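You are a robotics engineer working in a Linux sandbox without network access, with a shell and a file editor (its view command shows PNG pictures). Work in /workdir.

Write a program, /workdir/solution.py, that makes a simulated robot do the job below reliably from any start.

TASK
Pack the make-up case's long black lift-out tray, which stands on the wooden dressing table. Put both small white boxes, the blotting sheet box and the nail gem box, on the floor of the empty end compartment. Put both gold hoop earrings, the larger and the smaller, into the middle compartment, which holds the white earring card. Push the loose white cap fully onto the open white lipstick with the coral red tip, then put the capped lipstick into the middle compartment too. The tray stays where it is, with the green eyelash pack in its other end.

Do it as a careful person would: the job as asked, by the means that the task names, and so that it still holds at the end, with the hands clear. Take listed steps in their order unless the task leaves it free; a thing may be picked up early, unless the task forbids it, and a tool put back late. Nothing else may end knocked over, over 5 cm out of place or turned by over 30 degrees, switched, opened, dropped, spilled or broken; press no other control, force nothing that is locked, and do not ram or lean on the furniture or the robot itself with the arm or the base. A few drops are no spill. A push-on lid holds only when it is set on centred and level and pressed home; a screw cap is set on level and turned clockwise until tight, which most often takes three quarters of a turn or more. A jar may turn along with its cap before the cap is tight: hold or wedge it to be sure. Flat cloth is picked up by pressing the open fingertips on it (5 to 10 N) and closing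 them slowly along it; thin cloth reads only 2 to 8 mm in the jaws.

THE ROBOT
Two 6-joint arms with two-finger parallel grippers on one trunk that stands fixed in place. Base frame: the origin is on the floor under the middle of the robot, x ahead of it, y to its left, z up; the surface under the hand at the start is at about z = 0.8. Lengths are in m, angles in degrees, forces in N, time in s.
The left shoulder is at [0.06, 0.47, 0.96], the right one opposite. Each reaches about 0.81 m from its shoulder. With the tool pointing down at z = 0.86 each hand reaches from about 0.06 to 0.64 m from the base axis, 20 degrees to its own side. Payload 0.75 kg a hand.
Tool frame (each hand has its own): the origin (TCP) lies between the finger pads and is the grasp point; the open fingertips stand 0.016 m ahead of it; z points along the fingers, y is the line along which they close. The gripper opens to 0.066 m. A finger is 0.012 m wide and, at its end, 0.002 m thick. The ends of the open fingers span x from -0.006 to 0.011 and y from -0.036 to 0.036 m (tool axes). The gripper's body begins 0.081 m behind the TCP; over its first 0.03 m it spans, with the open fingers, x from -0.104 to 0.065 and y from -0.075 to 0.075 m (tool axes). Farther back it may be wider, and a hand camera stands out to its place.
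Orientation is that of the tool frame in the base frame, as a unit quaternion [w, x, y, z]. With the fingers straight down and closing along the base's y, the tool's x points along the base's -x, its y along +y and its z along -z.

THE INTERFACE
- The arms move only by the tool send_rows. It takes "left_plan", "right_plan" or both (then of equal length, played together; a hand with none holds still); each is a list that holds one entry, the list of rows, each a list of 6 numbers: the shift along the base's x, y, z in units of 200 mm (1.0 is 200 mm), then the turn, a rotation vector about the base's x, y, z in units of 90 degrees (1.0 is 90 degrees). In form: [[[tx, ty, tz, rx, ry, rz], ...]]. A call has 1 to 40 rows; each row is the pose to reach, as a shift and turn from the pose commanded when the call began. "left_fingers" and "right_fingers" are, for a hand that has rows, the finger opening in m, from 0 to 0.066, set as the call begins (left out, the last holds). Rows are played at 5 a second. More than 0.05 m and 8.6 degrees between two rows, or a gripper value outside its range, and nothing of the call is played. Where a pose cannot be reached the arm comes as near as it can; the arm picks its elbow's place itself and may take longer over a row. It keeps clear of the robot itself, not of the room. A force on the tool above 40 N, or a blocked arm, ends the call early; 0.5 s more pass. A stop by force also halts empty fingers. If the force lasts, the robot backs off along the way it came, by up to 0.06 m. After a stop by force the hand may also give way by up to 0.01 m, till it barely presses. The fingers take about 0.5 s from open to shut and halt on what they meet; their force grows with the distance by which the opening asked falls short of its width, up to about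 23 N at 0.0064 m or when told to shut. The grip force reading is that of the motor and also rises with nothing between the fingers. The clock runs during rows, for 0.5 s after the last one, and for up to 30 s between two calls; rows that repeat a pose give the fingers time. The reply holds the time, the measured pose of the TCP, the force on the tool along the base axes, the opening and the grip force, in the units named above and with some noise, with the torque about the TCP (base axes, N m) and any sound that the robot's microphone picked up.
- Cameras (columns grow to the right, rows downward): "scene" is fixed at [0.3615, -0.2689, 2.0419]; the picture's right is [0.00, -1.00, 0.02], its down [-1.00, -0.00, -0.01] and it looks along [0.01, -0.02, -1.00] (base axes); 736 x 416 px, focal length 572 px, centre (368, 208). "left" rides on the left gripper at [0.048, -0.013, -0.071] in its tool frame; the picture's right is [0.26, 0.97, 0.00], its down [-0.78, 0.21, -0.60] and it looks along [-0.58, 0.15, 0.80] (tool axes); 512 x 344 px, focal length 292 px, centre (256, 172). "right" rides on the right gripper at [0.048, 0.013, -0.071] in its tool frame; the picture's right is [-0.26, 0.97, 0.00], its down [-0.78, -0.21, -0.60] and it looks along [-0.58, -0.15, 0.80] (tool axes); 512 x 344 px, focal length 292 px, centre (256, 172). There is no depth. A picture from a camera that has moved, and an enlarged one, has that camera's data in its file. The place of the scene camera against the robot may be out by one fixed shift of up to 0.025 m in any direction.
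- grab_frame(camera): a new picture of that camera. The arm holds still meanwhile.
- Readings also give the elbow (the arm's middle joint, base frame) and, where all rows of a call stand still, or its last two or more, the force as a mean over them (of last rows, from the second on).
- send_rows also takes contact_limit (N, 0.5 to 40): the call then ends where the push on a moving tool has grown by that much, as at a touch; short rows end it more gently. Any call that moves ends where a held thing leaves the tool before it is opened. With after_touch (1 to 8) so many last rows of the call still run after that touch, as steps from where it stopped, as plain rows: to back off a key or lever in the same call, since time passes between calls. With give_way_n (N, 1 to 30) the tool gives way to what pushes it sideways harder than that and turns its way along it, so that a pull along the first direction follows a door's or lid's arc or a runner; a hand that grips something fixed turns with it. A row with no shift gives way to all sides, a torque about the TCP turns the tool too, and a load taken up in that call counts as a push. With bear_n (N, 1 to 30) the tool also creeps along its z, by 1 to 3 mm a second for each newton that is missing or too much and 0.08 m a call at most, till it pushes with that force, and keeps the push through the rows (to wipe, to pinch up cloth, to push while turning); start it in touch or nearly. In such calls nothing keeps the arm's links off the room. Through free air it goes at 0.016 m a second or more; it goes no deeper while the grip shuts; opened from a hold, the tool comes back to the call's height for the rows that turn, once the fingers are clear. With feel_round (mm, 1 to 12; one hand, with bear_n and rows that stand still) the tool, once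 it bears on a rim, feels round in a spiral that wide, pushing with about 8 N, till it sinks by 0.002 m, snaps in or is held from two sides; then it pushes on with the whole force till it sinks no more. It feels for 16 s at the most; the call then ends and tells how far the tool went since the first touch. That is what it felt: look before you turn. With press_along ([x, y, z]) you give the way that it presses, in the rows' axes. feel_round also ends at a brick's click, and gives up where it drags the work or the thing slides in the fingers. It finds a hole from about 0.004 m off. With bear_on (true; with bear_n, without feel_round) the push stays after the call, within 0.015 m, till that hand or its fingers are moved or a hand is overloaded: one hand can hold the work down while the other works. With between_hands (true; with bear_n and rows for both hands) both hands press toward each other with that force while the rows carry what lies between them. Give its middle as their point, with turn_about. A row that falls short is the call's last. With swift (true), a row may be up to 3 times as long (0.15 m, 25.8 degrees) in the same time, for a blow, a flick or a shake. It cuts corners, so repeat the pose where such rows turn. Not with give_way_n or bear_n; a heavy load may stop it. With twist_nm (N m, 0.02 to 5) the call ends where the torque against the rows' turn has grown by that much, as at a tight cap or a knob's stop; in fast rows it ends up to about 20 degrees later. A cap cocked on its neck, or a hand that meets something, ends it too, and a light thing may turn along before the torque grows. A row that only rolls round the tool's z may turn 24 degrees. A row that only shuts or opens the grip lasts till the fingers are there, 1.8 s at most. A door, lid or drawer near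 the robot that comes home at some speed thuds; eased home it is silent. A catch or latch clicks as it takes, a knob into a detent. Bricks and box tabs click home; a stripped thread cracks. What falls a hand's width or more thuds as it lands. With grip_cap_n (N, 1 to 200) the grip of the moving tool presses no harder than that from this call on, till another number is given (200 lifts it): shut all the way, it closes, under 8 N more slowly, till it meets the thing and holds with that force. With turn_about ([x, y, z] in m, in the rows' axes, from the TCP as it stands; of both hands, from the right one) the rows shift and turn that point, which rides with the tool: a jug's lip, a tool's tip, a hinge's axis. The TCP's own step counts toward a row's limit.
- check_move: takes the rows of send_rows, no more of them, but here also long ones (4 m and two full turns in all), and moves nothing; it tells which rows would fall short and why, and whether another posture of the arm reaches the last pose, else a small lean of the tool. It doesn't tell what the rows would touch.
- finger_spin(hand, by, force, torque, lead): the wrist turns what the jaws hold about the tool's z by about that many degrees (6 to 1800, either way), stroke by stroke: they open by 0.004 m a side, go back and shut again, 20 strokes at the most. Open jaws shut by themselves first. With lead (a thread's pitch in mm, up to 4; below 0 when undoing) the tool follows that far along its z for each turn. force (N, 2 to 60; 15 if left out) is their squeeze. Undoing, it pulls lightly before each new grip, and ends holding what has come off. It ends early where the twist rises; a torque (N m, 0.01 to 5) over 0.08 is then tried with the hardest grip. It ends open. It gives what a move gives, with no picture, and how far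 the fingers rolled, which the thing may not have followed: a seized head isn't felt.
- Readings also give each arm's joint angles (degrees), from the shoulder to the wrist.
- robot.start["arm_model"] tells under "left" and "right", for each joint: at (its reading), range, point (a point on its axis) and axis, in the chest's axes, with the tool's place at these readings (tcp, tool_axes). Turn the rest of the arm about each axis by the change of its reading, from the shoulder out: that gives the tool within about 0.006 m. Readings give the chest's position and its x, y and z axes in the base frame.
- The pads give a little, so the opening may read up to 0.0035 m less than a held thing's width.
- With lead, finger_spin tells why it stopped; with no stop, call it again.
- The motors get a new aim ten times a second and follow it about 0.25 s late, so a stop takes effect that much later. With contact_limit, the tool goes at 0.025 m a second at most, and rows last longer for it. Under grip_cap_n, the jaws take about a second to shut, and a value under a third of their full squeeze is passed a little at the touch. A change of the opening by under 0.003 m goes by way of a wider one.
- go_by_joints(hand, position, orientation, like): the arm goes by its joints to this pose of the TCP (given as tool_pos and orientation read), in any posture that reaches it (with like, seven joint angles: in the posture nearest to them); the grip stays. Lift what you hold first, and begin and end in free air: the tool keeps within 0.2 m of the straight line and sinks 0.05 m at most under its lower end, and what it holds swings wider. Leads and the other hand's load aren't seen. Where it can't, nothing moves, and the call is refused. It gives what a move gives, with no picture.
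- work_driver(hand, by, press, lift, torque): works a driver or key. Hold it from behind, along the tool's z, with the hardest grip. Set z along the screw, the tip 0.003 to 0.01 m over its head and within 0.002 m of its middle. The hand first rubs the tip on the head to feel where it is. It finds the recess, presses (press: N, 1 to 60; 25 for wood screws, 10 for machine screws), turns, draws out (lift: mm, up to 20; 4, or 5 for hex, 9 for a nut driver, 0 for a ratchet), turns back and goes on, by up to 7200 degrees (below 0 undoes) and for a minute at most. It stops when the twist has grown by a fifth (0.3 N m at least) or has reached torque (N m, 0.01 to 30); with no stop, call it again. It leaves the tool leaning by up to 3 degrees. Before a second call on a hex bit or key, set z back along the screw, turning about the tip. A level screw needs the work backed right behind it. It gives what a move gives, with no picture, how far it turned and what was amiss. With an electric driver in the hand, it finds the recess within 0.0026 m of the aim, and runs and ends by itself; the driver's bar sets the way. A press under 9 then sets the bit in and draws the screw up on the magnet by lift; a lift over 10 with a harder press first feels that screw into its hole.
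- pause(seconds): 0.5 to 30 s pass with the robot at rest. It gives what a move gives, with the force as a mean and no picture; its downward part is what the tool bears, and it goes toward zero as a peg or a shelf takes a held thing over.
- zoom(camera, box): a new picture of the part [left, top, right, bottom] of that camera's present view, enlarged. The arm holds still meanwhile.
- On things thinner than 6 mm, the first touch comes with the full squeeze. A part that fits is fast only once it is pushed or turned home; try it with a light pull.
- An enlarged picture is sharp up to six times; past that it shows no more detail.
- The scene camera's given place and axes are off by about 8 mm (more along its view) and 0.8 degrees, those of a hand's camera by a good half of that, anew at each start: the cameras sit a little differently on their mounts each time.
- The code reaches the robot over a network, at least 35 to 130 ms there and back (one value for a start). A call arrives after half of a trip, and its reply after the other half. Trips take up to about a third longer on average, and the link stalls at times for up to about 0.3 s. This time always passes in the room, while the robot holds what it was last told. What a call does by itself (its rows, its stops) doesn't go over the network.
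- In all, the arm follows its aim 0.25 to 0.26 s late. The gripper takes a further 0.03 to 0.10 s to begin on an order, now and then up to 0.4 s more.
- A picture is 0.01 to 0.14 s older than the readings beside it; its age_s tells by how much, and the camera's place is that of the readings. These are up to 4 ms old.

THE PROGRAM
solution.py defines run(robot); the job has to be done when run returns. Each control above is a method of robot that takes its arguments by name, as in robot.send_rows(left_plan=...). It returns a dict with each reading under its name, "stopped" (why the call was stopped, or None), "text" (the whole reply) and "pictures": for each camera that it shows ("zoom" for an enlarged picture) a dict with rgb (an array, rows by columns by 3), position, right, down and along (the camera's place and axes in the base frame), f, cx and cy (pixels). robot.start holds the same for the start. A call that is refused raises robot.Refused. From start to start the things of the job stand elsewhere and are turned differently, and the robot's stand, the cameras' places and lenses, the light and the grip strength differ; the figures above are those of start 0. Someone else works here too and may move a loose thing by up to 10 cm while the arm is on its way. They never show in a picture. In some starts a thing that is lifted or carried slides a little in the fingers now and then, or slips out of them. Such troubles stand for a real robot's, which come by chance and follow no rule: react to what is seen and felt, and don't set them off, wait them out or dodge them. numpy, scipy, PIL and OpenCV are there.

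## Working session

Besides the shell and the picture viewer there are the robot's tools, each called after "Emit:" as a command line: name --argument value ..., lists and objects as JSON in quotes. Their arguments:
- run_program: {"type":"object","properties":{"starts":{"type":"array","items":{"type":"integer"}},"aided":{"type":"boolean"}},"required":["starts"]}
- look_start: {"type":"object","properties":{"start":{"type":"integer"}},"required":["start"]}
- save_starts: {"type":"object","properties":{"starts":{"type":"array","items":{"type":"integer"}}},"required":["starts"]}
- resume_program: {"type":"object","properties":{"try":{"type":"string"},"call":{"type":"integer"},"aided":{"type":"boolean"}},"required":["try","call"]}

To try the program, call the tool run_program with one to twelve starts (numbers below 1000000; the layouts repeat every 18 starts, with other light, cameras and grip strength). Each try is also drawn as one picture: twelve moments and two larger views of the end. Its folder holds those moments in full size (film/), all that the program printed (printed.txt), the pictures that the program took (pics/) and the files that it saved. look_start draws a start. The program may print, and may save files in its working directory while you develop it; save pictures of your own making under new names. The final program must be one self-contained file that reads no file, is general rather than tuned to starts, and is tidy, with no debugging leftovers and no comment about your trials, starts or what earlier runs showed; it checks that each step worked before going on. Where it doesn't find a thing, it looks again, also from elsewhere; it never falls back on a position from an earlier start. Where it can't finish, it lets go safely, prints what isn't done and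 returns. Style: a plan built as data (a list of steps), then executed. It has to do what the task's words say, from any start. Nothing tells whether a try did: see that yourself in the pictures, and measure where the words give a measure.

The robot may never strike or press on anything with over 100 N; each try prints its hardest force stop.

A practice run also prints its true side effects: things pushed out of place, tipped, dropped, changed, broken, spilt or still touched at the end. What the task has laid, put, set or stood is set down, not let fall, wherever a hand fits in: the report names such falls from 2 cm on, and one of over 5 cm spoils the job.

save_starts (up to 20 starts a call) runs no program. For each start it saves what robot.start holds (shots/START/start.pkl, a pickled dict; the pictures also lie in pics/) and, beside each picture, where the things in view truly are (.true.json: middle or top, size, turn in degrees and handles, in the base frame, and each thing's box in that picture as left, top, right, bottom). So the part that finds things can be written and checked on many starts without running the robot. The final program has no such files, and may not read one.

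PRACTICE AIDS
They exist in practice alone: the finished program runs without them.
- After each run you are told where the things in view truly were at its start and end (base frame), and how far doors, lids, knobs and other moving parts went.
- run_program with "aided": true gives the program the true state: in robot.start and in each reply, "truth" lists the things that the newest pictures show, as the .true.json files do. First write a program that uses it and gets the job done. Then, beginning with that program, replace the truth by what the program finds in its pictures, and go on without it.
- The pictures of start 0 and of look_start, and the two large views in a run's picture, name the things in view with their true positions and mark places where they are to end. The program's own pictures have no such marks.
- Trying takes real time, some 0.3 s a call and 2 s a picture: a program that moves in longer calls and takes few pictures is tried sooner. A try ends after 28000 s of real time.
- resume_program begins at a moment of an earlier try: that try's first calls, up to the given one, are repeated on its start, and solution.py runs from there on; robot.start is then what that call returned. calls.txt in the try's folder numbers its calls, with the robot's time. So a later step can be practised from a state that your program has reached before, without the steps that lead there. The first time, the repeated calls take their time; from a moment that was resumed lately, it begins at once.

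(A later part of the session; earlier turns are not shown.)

View /workdir/runs/002_start0/film.png

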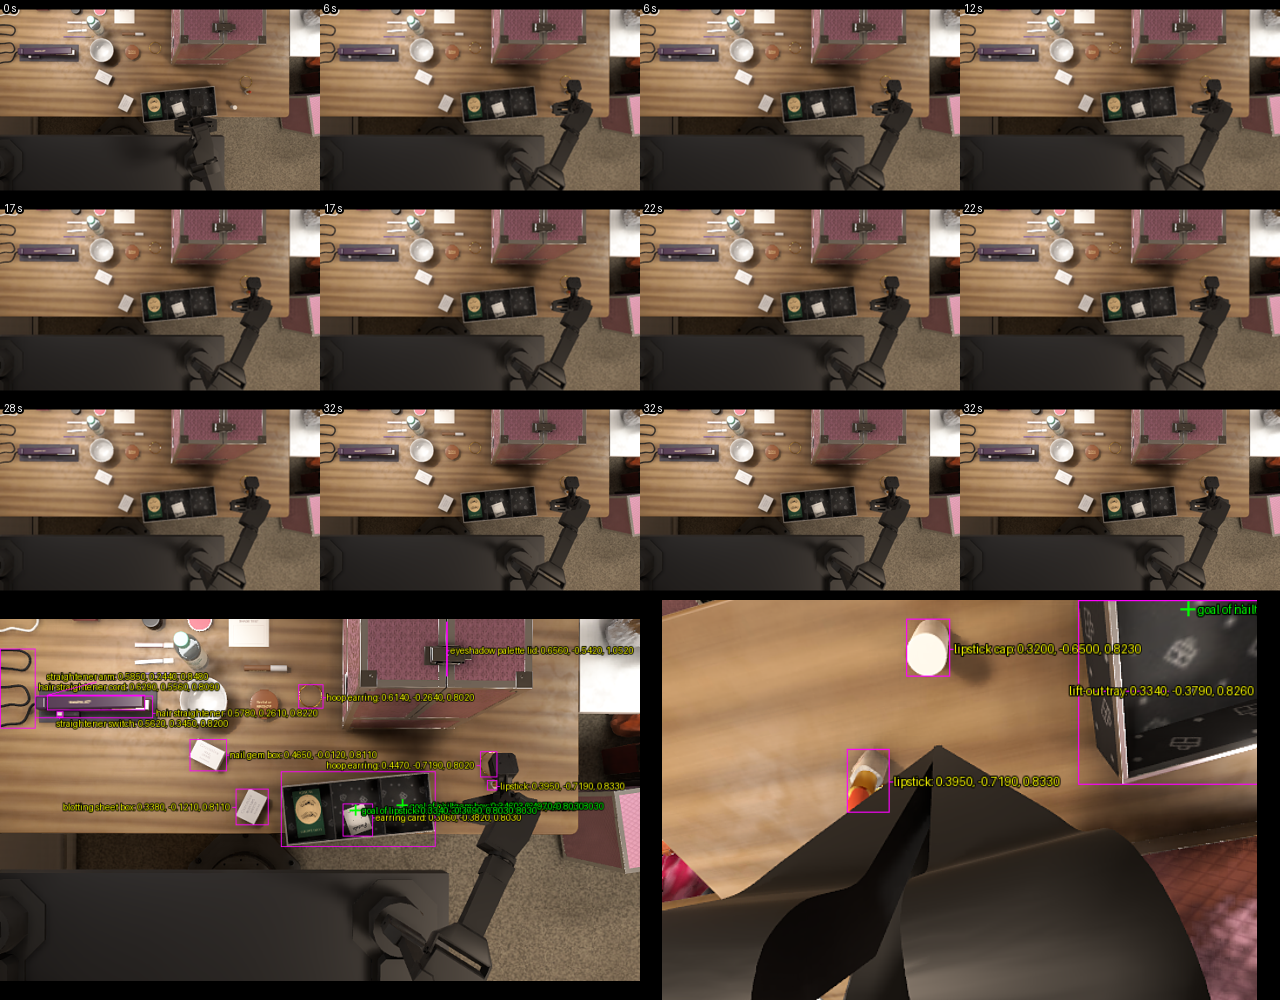

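```bash
cd /workdir && python3 -c "
import pickle,numpy as np
from PIL import Image
L=pickle.load(open('runs/002_start0/log.pkl','rb'))
for n,k,r in L:
    if 'right_tool_pos' in r and n!='grab_frame' and n!='zoom': print(n,k.get('right_plan',[[0]])[0][-1],r['right_tool_pos'],r['right_orientation'],r['right_contact_force'],r['right_joint angles'])
print([ (n,list(r.keys())) for n,k,r in L[1:3]])
for n,k,r in L:
    if n=='grab_frame' and 'right' in r['pictures']: print(r['pictures']['right']['position'], [ (t['name'],t.get('box')) for t in r['truth']])
ims=[r['pictures']['right']['rgb'] for n,k,r in L if n=='grab_frame' and 'right' in r['pictures']][1:]+[r['pictures']['zoom']['rgb'] for n,k,r in L if n=='zoom' and k['camera']=='right'][1:]
Image.fromarray(np.vstack([np.hstack(ims[i:i+3]) for i in (0,3)])).save(f'/tmp/m0.png')
"
```

```text
start 0 [0.2619, -0.4095, 1.0695] [-0.002, -0.001, 1.0, 0.0] [0.3, 0.1, -0.3] [16.5, -27.9, 0.0, 114.7, 0.1, 93.5, 16.4]
send_rows [0.3, -1.2, -0.5, 0, 0, 0] [0.3178, -0.6457, 0.9692] [-0.006, -0.002, 1.0, 0.003] [-10.7, 8.1, -3.0] [-34.2, -5.5, 0.0, 114.0, 0.0, 72.4, -34.5]
pause 0 [0.3188, -0.6469, 0.9693] [-0.005, -0.002, 1.0, 0.003] [-9.7, 7.6, -2.0] [-34.4, -5.3, 0.0, 113.8, 0.0, 72.3, -34.6]
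send_rows [0, 0, 0, 0, 0, 0] [0.3192, -0.6475, 0.969] [-0.003, -0.002, 1.0, 0.007] [-10.2, 8.0, -0.6] [-34.7, -5.1, 0.0, 113.7, 0.4, 72.3, -35.0]
send_rows [0, 0, 0, 0, 0, 0] [0.3195, -0.6478, 0.9692] [-0.004, -0.002, 1.0, 0.006] [-9.8, 6.1, -2.5] [-34.7, -5.1, 0.0, 113.6, 0.3, 72.3, -35.0]
send_rows [0, 0, 0, 0, 0, 0] [0.3197, -0.6481, 0.9695] [-0.004, -0.002, 1.0, 0.005] [-8.2, 4.8, -1.1] [-34.7, -5.1, 0.0, 113.5, 0.3, 72.3, -35.0]
send_rows [0, 0, 0, 0, 0, 0] [0.3198, -0.6484, 0.9697] [-0.004, -0.002, 1.0, 0.005] [-8.3, 4.8, -1.2] [-34.6, -5.1, 0.0, 113.5, 0.2, 72.2, -35.0]
send_rows [0.01, 0, 0, 0, 0, 0] [0.3211, -0.6473, 0.9688] [-0.004, -0.002, 1.0, 0.005] [-12.2, 7.2, -3.8] [-34.4, -4.9, 0.0, 113.4, 0.2, 72.2, -34.7]
send_rows [0.01, 0, 0, 0, 0, 0] [0.3234, -0.6475, 0.9692] [-0.004, -0.002, 1.0, 0.005] [-10.7, 7.3, -4.9] [-34.1, -4.6, 0.0, 113.0, 0.2, 72.2, -34.4]
send_rows [0.01, 0, 0, 0, 0, 0] [0.3245, -0.6472, 0.9684] [-0.004, -0.002, 1.0, 0.005] [-11.7, 7.0, -3.0] [-34.0, -4.3, 0.0, 112.9, 0.2, 72.3, -34.3]
send_rows [0.01, 0, 0, 0, 0, 0] [0.3266, -0.6476, 0.9685] [-0.004, -0.002, 1.0, 0.005] [-13.2, 7.0, -5.2] [-33.8, -4.0, 0.0, 112.5, 0.2, 72.3, -34.1]
send_rows [0.01, 0, 0, 0, 0, 0] [0.3292, -0.6478, 0.9685] [-0.004, -0.002, 1.0, 0.005] [-12.0, 7.4, -4.0] [-33.6, -3.6, 0.0, 112.0, 0.2, 72.3, -33.9]
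send_rows [0, 0.01, 0, 0, 0, 0] [0.3299, -0.6469, 0.9689] [-0.004, -0.002, 1.0, 0.004] [-6.8, 3.2, -1.7] [-33.4, -3.6, 0.0, 112.0, 0.2, 72.3, -33.7]
send_rows [0, 0.01, 0, 0, 0, 0] [0.331, -0.6457, 0.9687] [-0.004, -0.002, 1.0, 0.004] [-1.6, 0.6, 1.3] [-33.1, -3.6, 0.0, 112.0, 0.2, 72.3, -33.4]
send_rows [0, 0.01, 0, 0, 0, 0] [0.3321, -0.644, 0.9687] [-0.004, -0.002, 1.0, 0.004] [1.2, -2.1, 1.0] [-32.7, -3.6, 0.0, 112.0, 0.2, 72.3, -33.0]
send_rows [0, 0.01, 0, 0, 0, 0] [0.3329, -0.6425, 0.9685] [-0.004, -0.002, 1.0, 0.005] [5.2, -3.9, 3.3] [-32.4, -3.6, 0.0, 112.0, 0.2, 72.3, -32.7]
send_rows [0, 0.01, 0, 0, 0, 0] [0.333, -0.6411, 0.9682] [-0.005, -0.002, 1.0, 0.005] [6.6, -4.9, 2.9] [-32.2, -3.6, 0.0, 112.2, 0.2, 72.3, -32.5]
send_rows [0, 0, 0.01, 0, 0, 0] [0.3325, -0.64, 0.9679] [-0.006, -0.002, 1.0, 0.006] [8.3, -4.7, 0.9] [-32.1, -3.6, 0.0, 112.2, 0.2, 72.5, -32.4]
send_rows [0, 0, 0.01, 0, 0, 0] [0.332, -0.6396, 0.9677] [-0.008, -0.002, 1.0, 0.007] [5.8, -3.2, -2.9] [-32.1, -3.6, 0.0, 112.2, 0.2, 72.7, -32.4]
send_rows [0, 0, 0.01, 0, 0, 0] [0.3309, -0.6388, 0.968] [-0.01, -0.002, 1.0, 0.009] [1.8, -1.0, -6.3] [-32.1, -3.6, 0.0, 112.2, 0.2, 73.0, -32.4]
send_rows [0, 0, 0.01, 0, 0, 0] [0.3304, -0.6385, 0.9684] [-0.011, -0.002, 1.0, 0.009] [2.6, -1.3, -6.7] [-32.1, -3.7, 0.0, 112.2, 0.2, 73.3, -32.4]
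send_rows [0, 0, 0.01, 0, 0, 0] [0.3294, -0.6381, 0.969] [-0.014, -0.001, 1.0, 0.011] [-0.1, 1.0, -10.2] [-32.1, -3.7, 0.0, 112.1, 0.2, 73.7, -32.4]
send_rows [0, 0, -0.01, 0, 0, 0] [0.3296, -0.6382, 0.9694] [-0.013, -0.001, 1.0, 0.011] [1.3, -0.8, -5.7] [-32.1, -3.7, 0.0, 112.0, 0.2, 73.7, -32.4]
send_rows [0, 0, -0.01, 0, 0, 0] [0.331, -0.6388, 0.9695] [-0.01, -0.002, 1.0, 0.01] [5.6, -3.0, -0.4] [-32.1, -3.7, 0.0, 112.0, 0.2, 73.3, -32.4]
send_rows [0, 0, -0.01, 0, 0, 0] [0.3318, -0.6395, 0.9693] [-0.008, -0.002, 1.0, 0.008] [8.2, -4.5, 2.5] [-32.1, -3.8, 0.0, 112.0, 0.2, 73.0, -32.4]
send_rows [0, 0, -0.01, 0, 0, 0] [0.3321, -0.64, 0.9686] [-0.006, -0.002, 1.0, 0.006] [8.3, -5.4, 5.1] [-32.1, -3.8, 0.0, 112.2, 0.2, 72.6, -32.4]
send_rows [0, 0, -0.01, 0, 0, 0] [0.3319, -0.6393, 0.9671] [-0.006, -0.002, 1.0, 0.006] [9.5, -5.9, 5.6] [-32.1, -3.8, 0.0, 112.5, 0.2, 72.2, -32.4]
[('grab_frame', ['stopped', 'text', 'taken', 'truth', 'pictures']), ('zoom', ['stopped', 'text', '4.00 times; it has an f, cx and cy of its own', 'truth', 'pictures'])]
[ 0.2139 -0.3974  1.1412] [('blotting sheet box', None), ('lift-out tray card compartment', None), ('nail gem box', None), ('hoop earring', None), ('lift-out tray jewellery compartment', None), ('hoop earring', None), ('lipstick', None), ('lift-out tray', None), ('earring card', None), ('false eyelash pack', None), ('straightener switch', None), ('lipstick cap', None), ('hair straightener plug', None), ('hair straightener cord', None), ('hair straightener', None), ('straightener arm', None)]
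[ 0.2713 -0.6355  1.041 ] [('blotting sheet box', None), ('lift-out tray card compartment', None), ('nail gem box', None), ('hoop earring', None), ('lift-out tray jewellery compartment', None), ('hoop earring', None), ('lipstick', None), ('lipstick cap', None), ('lift-out tray', None), ('earring card', None), ('straightener switch', None), ('hair straightener plug', None), ('hair straightener cord', None), ('hair straightener', None), ('eyeshadow palette lid', None), ('straightener arm', None)]
[ 0.2715 -0.6363  1.0404] [('blotting sheet box', None), ('lift-out tray card compartment', None), ('nail gem box', None), ('hoop earring', None), ('lift-out tray jewellery compartment', None), ('hoop earring', None), ('lipstick', None), ('lipstick cap', None), ('lift-out tray', None), ('earring card', None), ('straightener switch', None), ('hair straightener plug', None), ('hair straightener cord', None), ('hair straightener', None), ('eyeshadow palette lid', None), ('straightener arm', None)]
[ 0.2717 -0.6366  1.0406] [('blotting sheet box', None), ('lift-out tray card compartment', None), ('nail gem box', None), ('hoop earring', None), ('lift-out tray jewellery compartment', None), ('hoop earring', None), ('lipstick', None), ('lipstick cap', None), ('lift-out tray', None), ('earring card', None), ('straightener switch', None), ('hair straightener plug', None), ('hair straightener cord', None), ('hair straightener', None), ('eyeshadow palette lid', None), ('straightener arm', None)]
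[ 0.2719 -0.6368  1.0408] [('blotting sheet box', None), ('lift-out tray card compartment', None), ('nail gem box', None), ('hoop earring', None), ('lift-out tray jewellery compartment', None), ('hoop earring', None), ('lipstick', None), ('lipstick cap', None), ('lift-out tray', None), ('earring card', None), ('straightener switch', None), ('hair straightener plug', None), ('hair straightener cord', None), ('hair straightener', None), ('eyeshadow palette lid', None), ('straightener arm', None)]
[ 0.272  -0.637   1.0412] [('blotting sheet box', None), ('lift-out tray card compartment', None), ('nail gem box', None), ('hoop earring', None), ('lift-out tray jewellery compartment', None), ('hoop earring', None), ('lipstick', None), ('lipstick cap', None), ('lift-out tray', None), ('earring card', None), ('straightener switch', None), ('hair straightener plug', None), ('hair straightener cord', None), ('hair straightener', None), ('eyeshadow palette lid', None), ('straightener arm', None)]
```

View /tmp/m0.png

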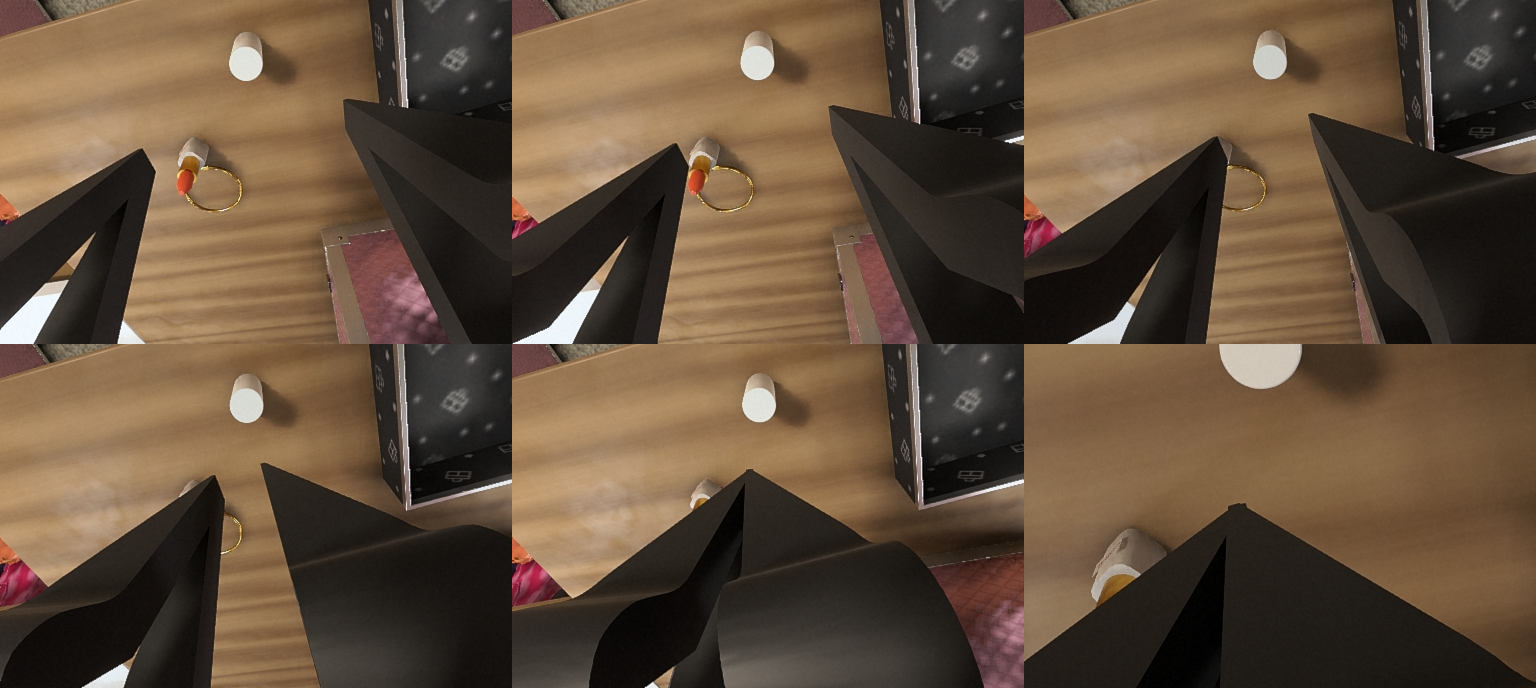

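View /workdir/runs/002_start0/pics/003_zoom.png

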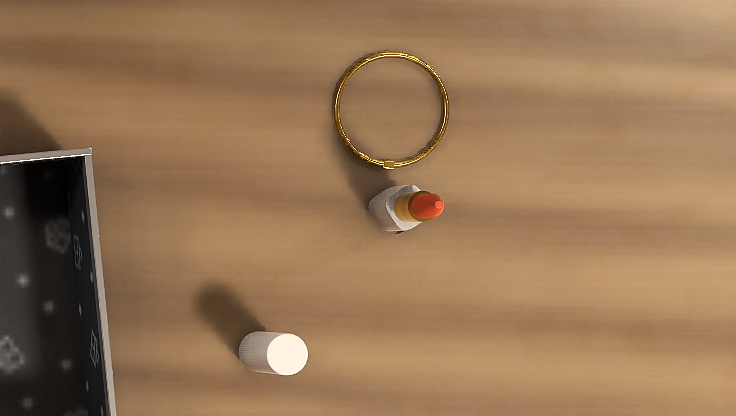

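```bash
mkdir -p /workdir/dev && cd /workdir && cat > dev/base0.py <<'E'
import time, pickle, numpy as np
from scipy.spatial.transform import Rotation as Rot
LOG=[]
DOWN=np.array([[-1,0,0],[0,1,0],[0,0,-1.]])
def Rz(a): return Rot.from_euler('z',a,degrees=True).as_matrix()
def Ry(a): return Rot.from_euler('y',a,degrees=True).as_matrix()
def Rx(a): return Rot.from_euler('x',a,degrees=True).as_matrix()
def quatR(q): return Rot.from_quat([q[1],q[2],q[3],q[0]]).as_matrix()
class Bot:
    def __init__(s,robot):
        s.robot=robot; s.last=robot.start
        s.cmd={h:(np.array(robot.start[h+'_tool_pos']),quatR(robot.start[h+'_orientation'])) for h in('left','right')}
        LOG.append(('start',{},robot.start,dict(s.cmd)))
        s.truth={}
        for t in robot.start.get('truth',[]):
            n=t['name']
            if n=='hoop earring': n='hoop%d'%round(t['size'][0]*1000)
            s.truth[n]=t
    def call(s,name,**k):
        r=getattr(s.robot,name)(**k)
        if 'right_tool_pos' in r: s.last=r
        if r['stopped']: print('STOPPED',name,r['stopped'])
        LOG.append((name,k,r,dict(s.cmd))); return r
    def move(s,h,p,R,hold=1,step=0.04,**k):
        p0,R0=s.cmd[h]; d=np.array(p)-p0; rv=Rot.from_matrix(R@R0.T).as_rotvec(degrees=True)
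        n=max(1,int(np.ceil(max(np.linalg.norm(d)/step,np.linalg.norm(rv)/8))))
        rows=[list(d*i/n/0.2)+list(rv*i/n/90) for i in range(1,n+1)]
        rows+= [rows[-1]]*hold
        s.cmd[h]=(np.array(p,float),R)
        return s.call('send_rows',**{h+'_plan':[rows]},**k)
    def save(s): pickle.dump(LOG,open('log.pkl','wb'))
E
cat dev/base0.py > solution.py; cat >> solution.py <<'E'
def run(robot):
    b=Bot(robot); rng=np.random.default_rng(1)
    tray=np.array(b.truth['lift-out tray']['centre'])
    single=abs(tray[1])>0.3
    try:
        if single:
            h='right'
            # gripper seen from above
            b.move(h,[0.28,-0.35,1.15],DOWN)
            R=Rx(90)@DOWN
            b.move(h,[0.30,-0.2,1.25],R)
            for roll,op in ((0,0.066),(90,0.066),(90,0.02)):
                b.move(h,[0.30,-0.2,1.25],R@Rz(roll),hold=3,right_fingers=op)
                b.call('zoom',camera='scene',box=[290,170,490,330])
                b.call('zoom',camera='scene',box=[300,210,423,290])
            b.move(h,[0.30,-0.2,1.25],R,right_fingers=0.066)
            b.move(h,[0.28,-0.35,1.15],DOWN)
            arms=['right']
        else:
            arms=['right','left']
            b.move('left',[0.25,0.4,1.08],DOWN); b.move('right',[0.25,-0.4,1.08],DOWN)
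        for h in arms:
            sg=1 if h=='left' else -1
            S=np.array([0.06,0.47*sg,0.96]); n=0
            while n<16:
                p=np.array([rng.uniform(0.24,0.34),tray[1]+rng.uniform(-0.2,0.2),rng.uniform(0.95,1.08)])
                R=Rz(rng.uniform(-70,70)-sg*20)@DOWN
                t=rng.normal(0,1,2)*[16,8]
                R=Rx(t[0])@Ry(t[1])@R
                W=p-0.2*R[:,2]
                if np.linalg.norm(W-S)>0.59 or W[0]>0.36: continue
                cam=p+R@[0.048,0,-0.071]; ax=R@[-0.3,0,1]; hit=cam+ax*(0.85-cam[2])/ax[2]
                if abs(hit[0]-tray[0]-0.06)>0.07 or abs(hit[1]-tray[1])>0.15: continue
                b.move(h,p,R,hold=2); b.call('grab_frame',camera=h); n+=1
            b.move(h,[0.25,0.4*sg,1.08],DOWN)
    finally:
        b.save()
E
```

```text
(no output)
```

Emit:
run_program --starts '[0,14,11]' --aided true

```text
start 0: the program ran to its end; ended at 57 s after 46 calls; force stops 0; side effects: none; picture: runs/003_start0/film.png
truly, at the start (base frame, m): blotting sheet box middle [0.338, -0.121, 0.811], turned -26.0 degrees; lift-out tray card compartment top [0.346, -0.497, 0.803], turned 96.0 degrees; nail gem box middle [0.465, -0.012, 0.811], turned -116.0 degrees; hoop earring middle [0.447, -0.719, 0.802], turned 176.0 degrees; lift-out tray jewellery compartment top [0.334, -0.379, 0.803], turned 96.0 degrees; hoop earring middle [0.614, -0.264, 0.802], turned 33.0 degrees; lipstick middle [0.395, -0.719, 0.833], turned -56.0 degrees; lift-out tray middle [0.334, -0.379, 0.826], turned 96.0 degrees; earring card middle [0.306, -0.382, 0.803], turned 110.0 degrees; false eyelash pack middle [0.322, -0.261, 0.812], turned 98.0 degrees; straightener switch middle [0.562, 0.345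, 0.82], slid to 0.0 (shut 0.0, open 0.01); lipstick cap middle [0.32, -0.65, 0.823], turned -90.0 degrees; hair straightener plug middle [0.65, 0.688, 0.95], turned 0.0 degrees; hair straightener cord middle [0.629, 0.556, 0.809]; hair straightener middle [0.578, 0.261, 0.822], turned -90.0 degrees; straightener arm middle [0.585, 0.244, 0.848], turned to -0.0 degrees (shut 0.0, open 7.0)
truly, at the end (base frame, m): blotting sheet box middle [0.338, -0.121, 0.811], turned -26.0 degrees; lift-out tray card compartment top [0.346, -0.497, 0.803], turned 96.0 degrees; nail gem box middle [0.465, -0.012, 0.811], turned -116.0 degrees; hoop earring middle [0.447, -0.719, 0.802], turned 176.0 degrees; lift-out tray jewellery compartment top [0.334, -0.379, 0.803], turned 96.0 degrees; hoop earring middle [0.614, -0.264, 0.802], turned 33.0 degrees; lipstick middle [0.395, -0.719, 0.833], turned -56.0 degrees; lift-out tray middle [0.334, -0.379, 0.826], turned 96.0 degrees; earring card middle [0.306, -0.382, 0.803], turned 110.0 degrees; false eyelash pack middle [0.322, -0.261, 0.812], turned 98.0 degrees; straightener switch middle [0.562, 0.345, 0.82], slid to 0.0 (shut 0.0, open 0.01); hair straightener plug middle [0.65, 0.688, 0.95], turned 0.0 degrees; hair straightener cord middle [0.629, 0.556, 0.809]; lipstick cap middle [0.32, -0.65, 0.823], turned -90.0 degrees; hair straightener middle [0.578, 0.261, 0.822], turned -90.0 degrees; straightener arm middle [0.585, 0.244, 0.848], turned to -0.0 degrees (shut 0.0, open 7.0)
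truly, parts that move: straightener switch slides from 0 (shut) to 10 (open) mm: 0 at the start, 0 to 0 on the way, 0 at the end; straightener arm turns from 0 (shut) to 7 (open) degrees: -0 at the start, -0 to -0 on the way, -0 at the end; make-up case left latch turns from 0 (shut) to 120 (open) degrees: -0 at the start, -0 to -0 on the way, -0 at the end; eyeshadow palette lid turns from 0 (shut) to 120 (open) degrees: -0 at the start, -0 to -0 on the way, -0 at the end; bronzer compact lid turns from 0 (shut) to 120 (open) degrees: -0 at the start, -0 to -0 on the way, -0 at the end

start 14: the program ran to its end; ended at 89 s after 68 calls; force stops 0; side effects: none; picture: runs/003_start14/film.png
truly, at the start (base frame, m): blotting sheet box middle [0.343, 0.249, 0.811], turned 16.0 degrees; lift-out tray card compartment top [0.372, 0.075, 0.803], turned -90.0 degrees; nail gem box middle [0.478, 0.302, 0.811], turned -141.0 degrees; hoop earring middle [0.48, -0.321, 0.802], turned -104.0 degrees; lift-out tray jewellery compartment top [0.371, -0.044, 0.803], turned -90.0 degrees; hoop earring middle [0.527, 0.125, 0.802], turned 92.0 degrees; lipstick middle [0.473, -0.265, 0.833], turned -73.0 degrees; lipstick cap middle [0.32, -0.25, 0.823], turned -90.0 degrees; lift-out tray middle [0.371, -0.044, 0.826], turned -90.0 degrees; false eyelash pack middle [0.37, -0.163, 0.812], turned -88.0 degrees; earring card middle [0.399, -0.044, 0.803], turned -76.0 degrees; make-up case left latch middle [0.582, -0.084, 1.267], turned to -0.0 degrees (shut 0.0, open 120.0); eyeshadow palette lid middle [0.656, -0.142, 1.052], turned to -0.0 degrees (shut 0.0, open 120.0); make-up case plain lid middle [0.722, -0.179, 1.139], turned to -0.0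 degrees (shut 0.0, open 92.0); make-up case handle lid middle [0.722, 0.018, 1.14], turned to -0.0 degrees (shut 0.0, open 92.0); bronzer compact lid middle [0.59, 0.25, 0.813], turned to -0.0 degrees (shut 0.0, open 120.0)
truly, at the end (base frame, m): blotting sheet box middle [0.343, 0.249, 0.811], turned 16.0 degrees; lift-out tray card compartment top [0.372, 0.075, 0.803], turned -90.0 degrees; nail gem box middle [0.478, 0.302, 0.811], turned -141.0 degrees; hoop earring middle [0.48, -0.321, 0.802], turned -104.0 degrees; lift-out tray jewellery compartment top [0.371, -0.044, 0.803], turned -90.0 degrees; hoop earring middle [0.527, 0.125, 0.802], turned 92.0 degrees; lipstick middle [0.473, -0.265, 0.833], turned -73.0 degrees; lipstick cap middle [0.32, -0.25, 0.823], turned -90.0 degrees; false eyelash pack middle [0.37, -0.163, 0.812], turned -88.0 degrees
truly, parts that move: make-up case left latch turns from 0 (shut) to 120 (open) degrees: -0 at the start, -0 to -0 on the way, -0 at the end; eyeshadow palette lid turns from 0 (shut) to 120 (open) degrees: -0 at the start, -0 to -0 on the way, -0 at the end; make-up case plain lid turns from 0 (shut) to 92 (open) degrees: -0 at the start, -0 to -0 on the way, -0 at the end; make-up case handle lid turns from 0 (shut) to 92 (open) degrees: -0 at the start, -0 to -0 on the way, -0 at the end; bronzer compact lid turns from 0 (shut) to 120 (open) degrees: -0 at the start, -0 to -0 on the way, -0 at the end

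start 11: the program ran to its end; ended at 86 s after 68 calls; force stops 0; side effects: none; picture: runs/003_start11/film.png
truly, at the start (base frame, m): blotting sheet box middle [0.448, 0.368, 0.811], turned -52.0 degrees; lift-out tray card compartment top [0.409, 0.082, 0.803], turned -102.0 degrees; nail gem box middle [0.458, 0.241, 0.811], turned 177.0 degrees; hoop earring middle [0.489, -0.292, 0.802], turned -10.0 degrees; lift-out tray jewellery compartment top [0.385, -0.035, 0.803], turned -102.0 degrees; hoop earring middle [0.591, 0.123, 0.802], turned -165.0 degrees; lipstick middle [0.387, -0.388, 0.833], turned -147.0 degrees; lipstick cap middle [0.32, -0.25, 0.823], turned -90.0 degrees; false eyelash pack middle [0.361, -0.152, 0.812], turned -100.0 degrees; lift-out tray middle [0.385, -0.035, 0.826], turned -102.0 degrees; earring card middle [0.412, -0.041, 0.803], turned -88.0 degrees; make-up case left latch middle [0.582, -0.084, 1.267], turned to -0.0 degrees (shut 0.0, open 120.0); eyeshadow palette lid middle [0.656, -0.142, 1.052], turned to -0.0 degrees (shut 0.0, open 120.0); make-up case plain lid middle [0.722, -0.179, 1.139], turned to -0.0 degrees (shut 0.0, open 92.0); make-up case upper plain-side tray middle [0.722, -0.143, 1.045], slid to 0.0 (shut 0.0, open 0.115); make-up case handle lid middle [0.722, 0.018, 1.14], turned to -0.0 degrees (shut 0.0, open 92.0)
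truly, at the end (base frame, m): blotting sheet box middle [0.448, 0.368, 0.811], turned -52.0 degrees; lift-out tray card compartment top [0.409, 0.082, 0.803], turned -102.0 degrees; nail gem box middle [0.458, 0.241, 0.811], turned 177.0 degrees; hoop earring middle [0.489, -0.292, 0.802], turned -10.0 degrees; lift-out tray jewellery compartment top [0.385, -0.035, 0.803], turned -102.0 degrees; hoop earring middle [0.591, 0.123, 0.802], turned -165.0 degrees; lipstick middle [0.387, -0.388, 0.833], turned -147.0 degrees; lipstick cap middle [0.32, -0.25, 0.823], turned -90.0 degrees; false eyelash pack middle [0.361, -0.152, 0.812], turned -100.0 degrees; rinsing bowl middle [0.59, 0.39, 0.828], turned -90.0 degrees
truly, parts that move: make-up case left latch turns from 0 (shut) to 120 (open) degrees: -0 at the start, -0 to -0 on the way, -0 at the end; eyeshadow palette lid turns from 0 (shut) to 120 (open) degrees: -0 at the start, -0 to -0 on the way, -0 at the end; make-up case plain lid turns from 0 (shut) to 92 (open) degrees: -0 at the start, -0 to -0 on the way, -0 at the end; make-up case upper plain-side tray slides from 0 (shut) to 115 (open) mm: 0 at the start, 0 to 0 on the way, 0 at the end; make-up case handle lid turns from 0 (shut) to 92 (open) degrees: -0 at the start, -0 to -0 on the way, -0 at the end; bronzer compact lid turns from 0 (shut) to 120 (open) degrees: -0 at the start, -0 to -0 on the way, -0 at the end
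```

```bash
ls /workdir/runs
```

```text
002_start0
003_start0
003_start11
003_start14
```

```bash
cd /workdir && python3 -c "
import pickle,numpy as np
from PIL import Image
L=pickle.load(open('runs/003_start0/log.pkl','rb'))
Z=[r['pictures']['zoom'] for n,k,r,c in L if n=='zoom']
for z in Z: print(z['f'],z['cx'],z['cy'])
ims=[z['rgb'] for z in Z]
im=np.vstack([np.hstack(ims[i:i+2]) for i in (0,2,4)])
Image.fromarray((255*(im/255.)**0.6).astype('uint8')).save(f'/tmp/m0.png')
"
```

```text
1485.8 310.8 98.8
2971.7 401.8 -10.4
1485.8 310.8 98.8
2971.7 401.8 -10.4
1485.8 310.8 98.8
2971.7 401.8 -10.4
```

View /tmp/m0.png

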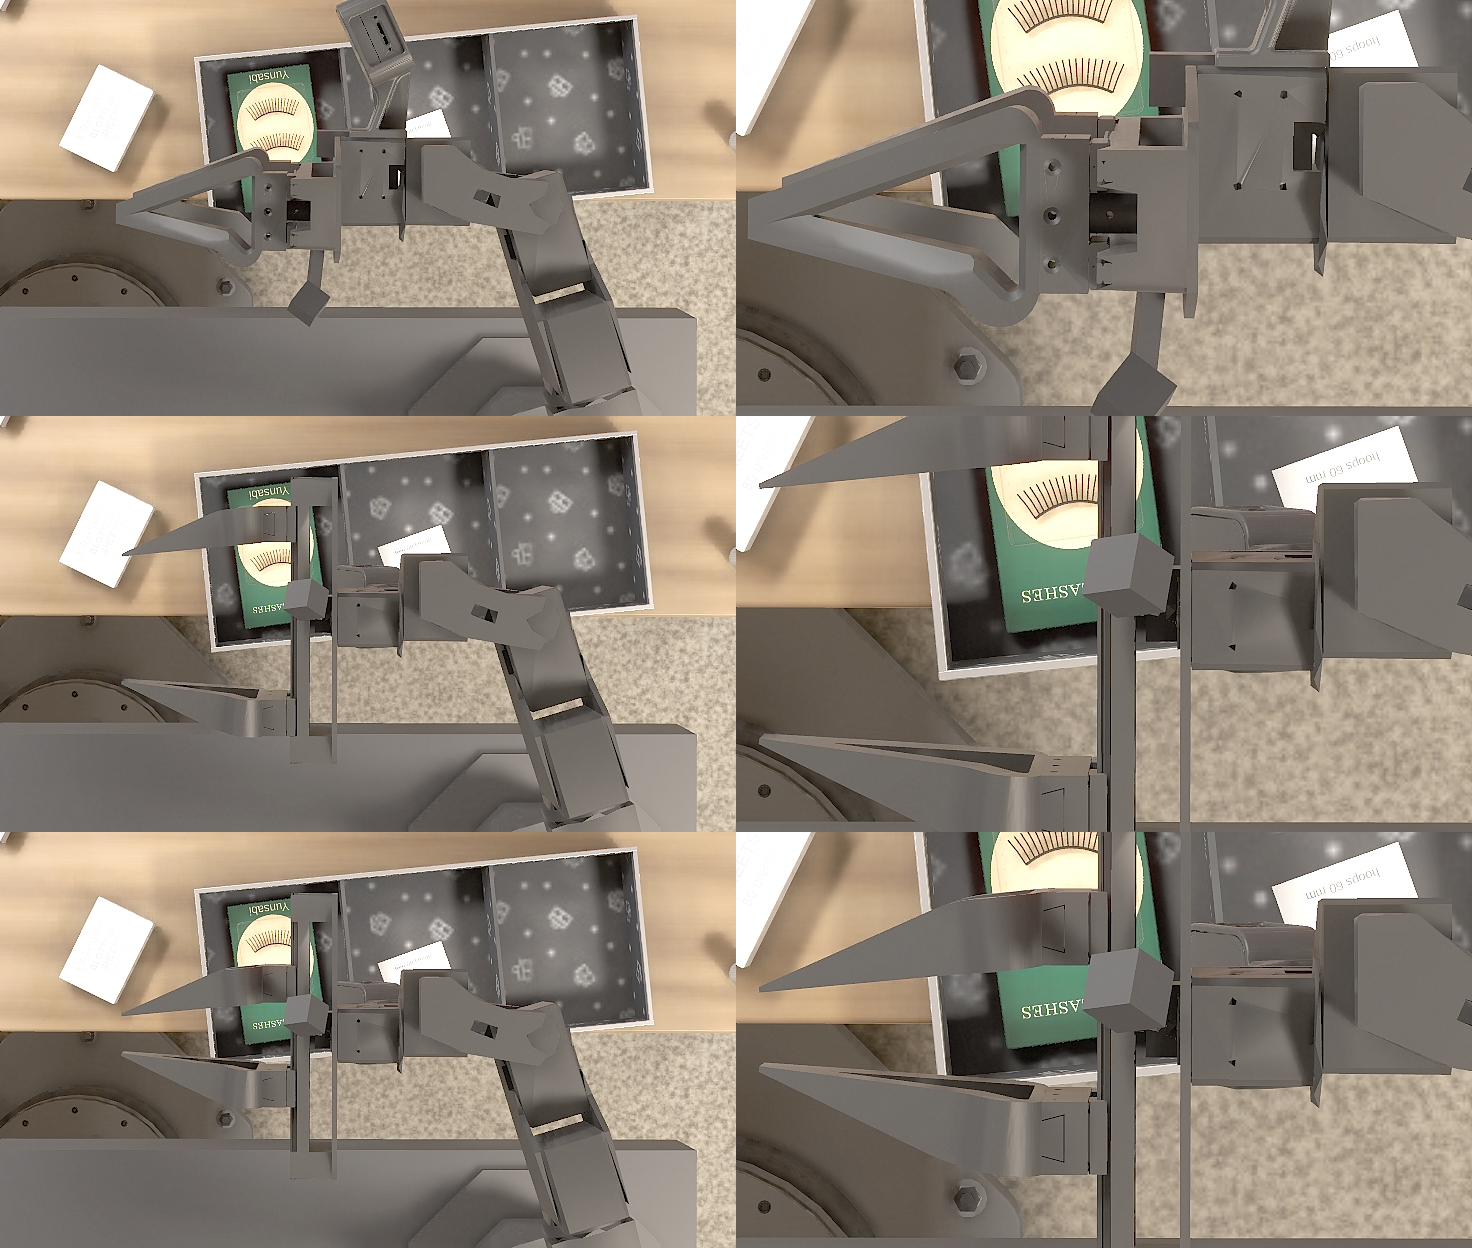

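```bash
cd /workdir && python3 -c "
import pickle,numpy as np
from PIL import Image
ims=[]
for s in (0,14,11):
    L=pickle.load(open(f'runs/003_start{s}/log.pkl','rb'))
    Z=[list(r['pictures'].values())[0]['rgb'] for n,k,r,c in L if n=='grab_frame']
    ims+=[Z[1],Z[5],Z[-2]]
im=np.vstack([np.hstack(ims[i:i+3]) for i in (0,3,6)])
Image.fromarray(im).save(f'/tmp/m0.png')
"
```

```text
(no output)
```

View /tmp/m0.png

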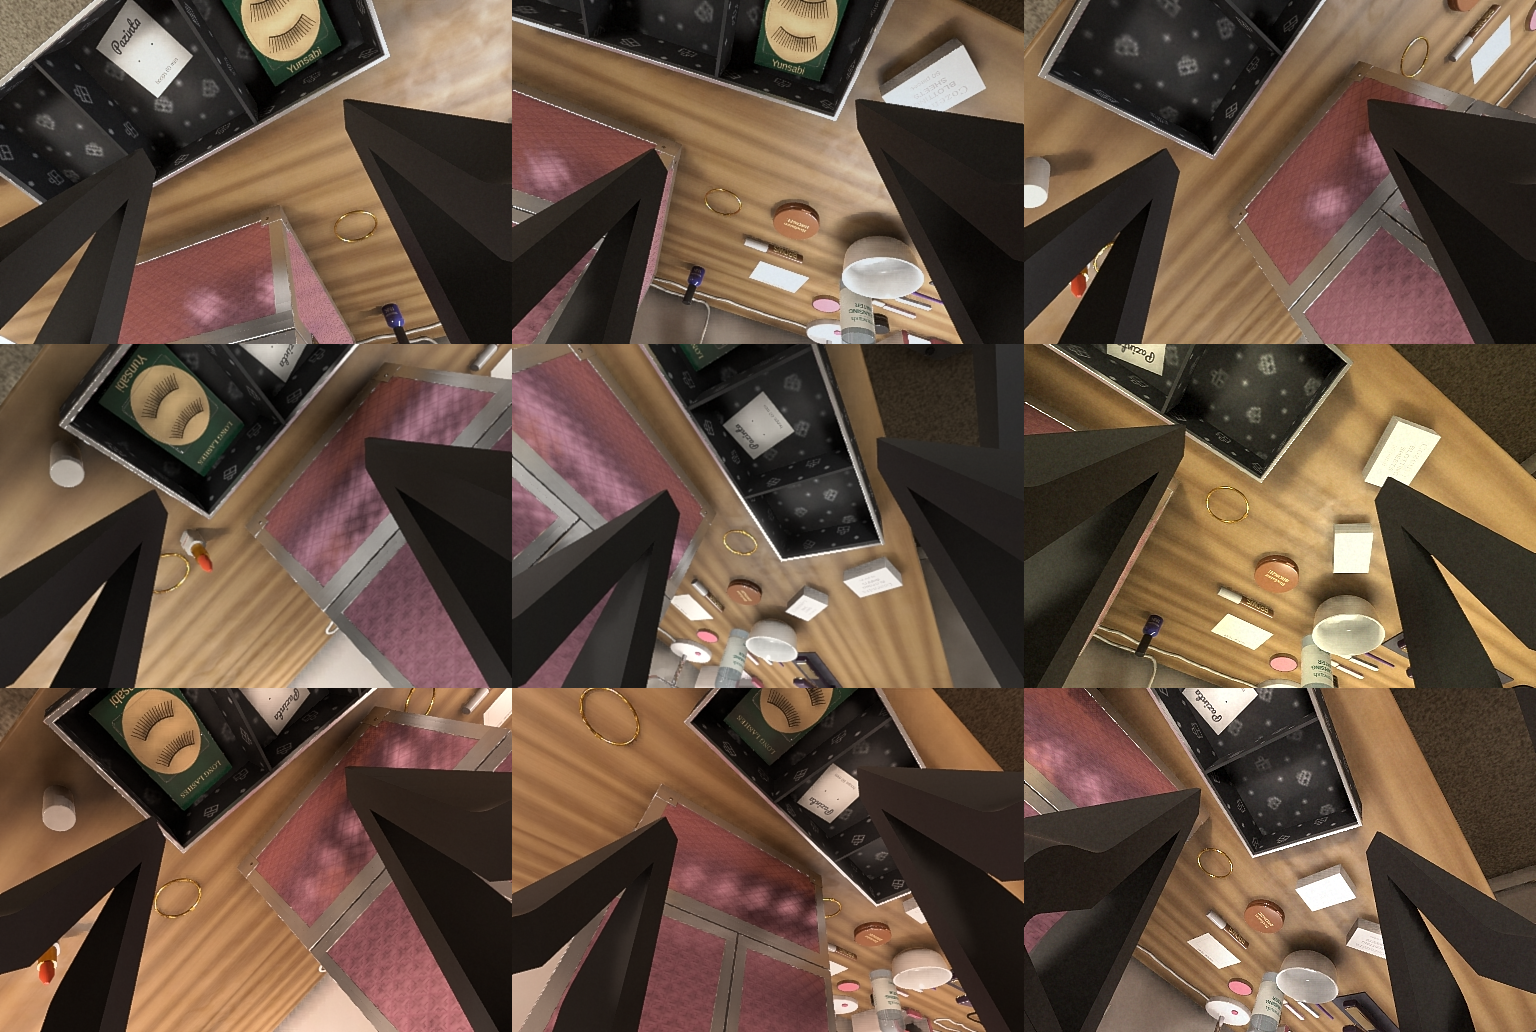

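```bash
cd /workdir && python3 -c "
import pickle,numpy as np,cv2
from PIL import Image
ims=[]
for s,i,(x,y) in ((0,1,(300,0)),(0,-2,(110,80)),(14,1,(90,100)),(14,5,(250,150)),(14,-2,(190,70)),(11,-2,(210,100))):
    L=pickle.load(open(f'runs/003_start{s}/log.pkl','rb'))
    Z=[list(r['pictures'].values())[0]['rgb'] for n,k,r,c in L if n=='grab_frame']
    ims+=[cv2.resize(Z[i][y:y+80,x:x+120],None,fx=4,fy=4,interpolation=cv2.INTER_CUBIC)]
im=np.vstack([np.hstack(ims[i:i+3]) for i in (0,3)])
Image.fromarray(im).save(f'/tmp/m0.png')
"
```

```text
(no output)
```

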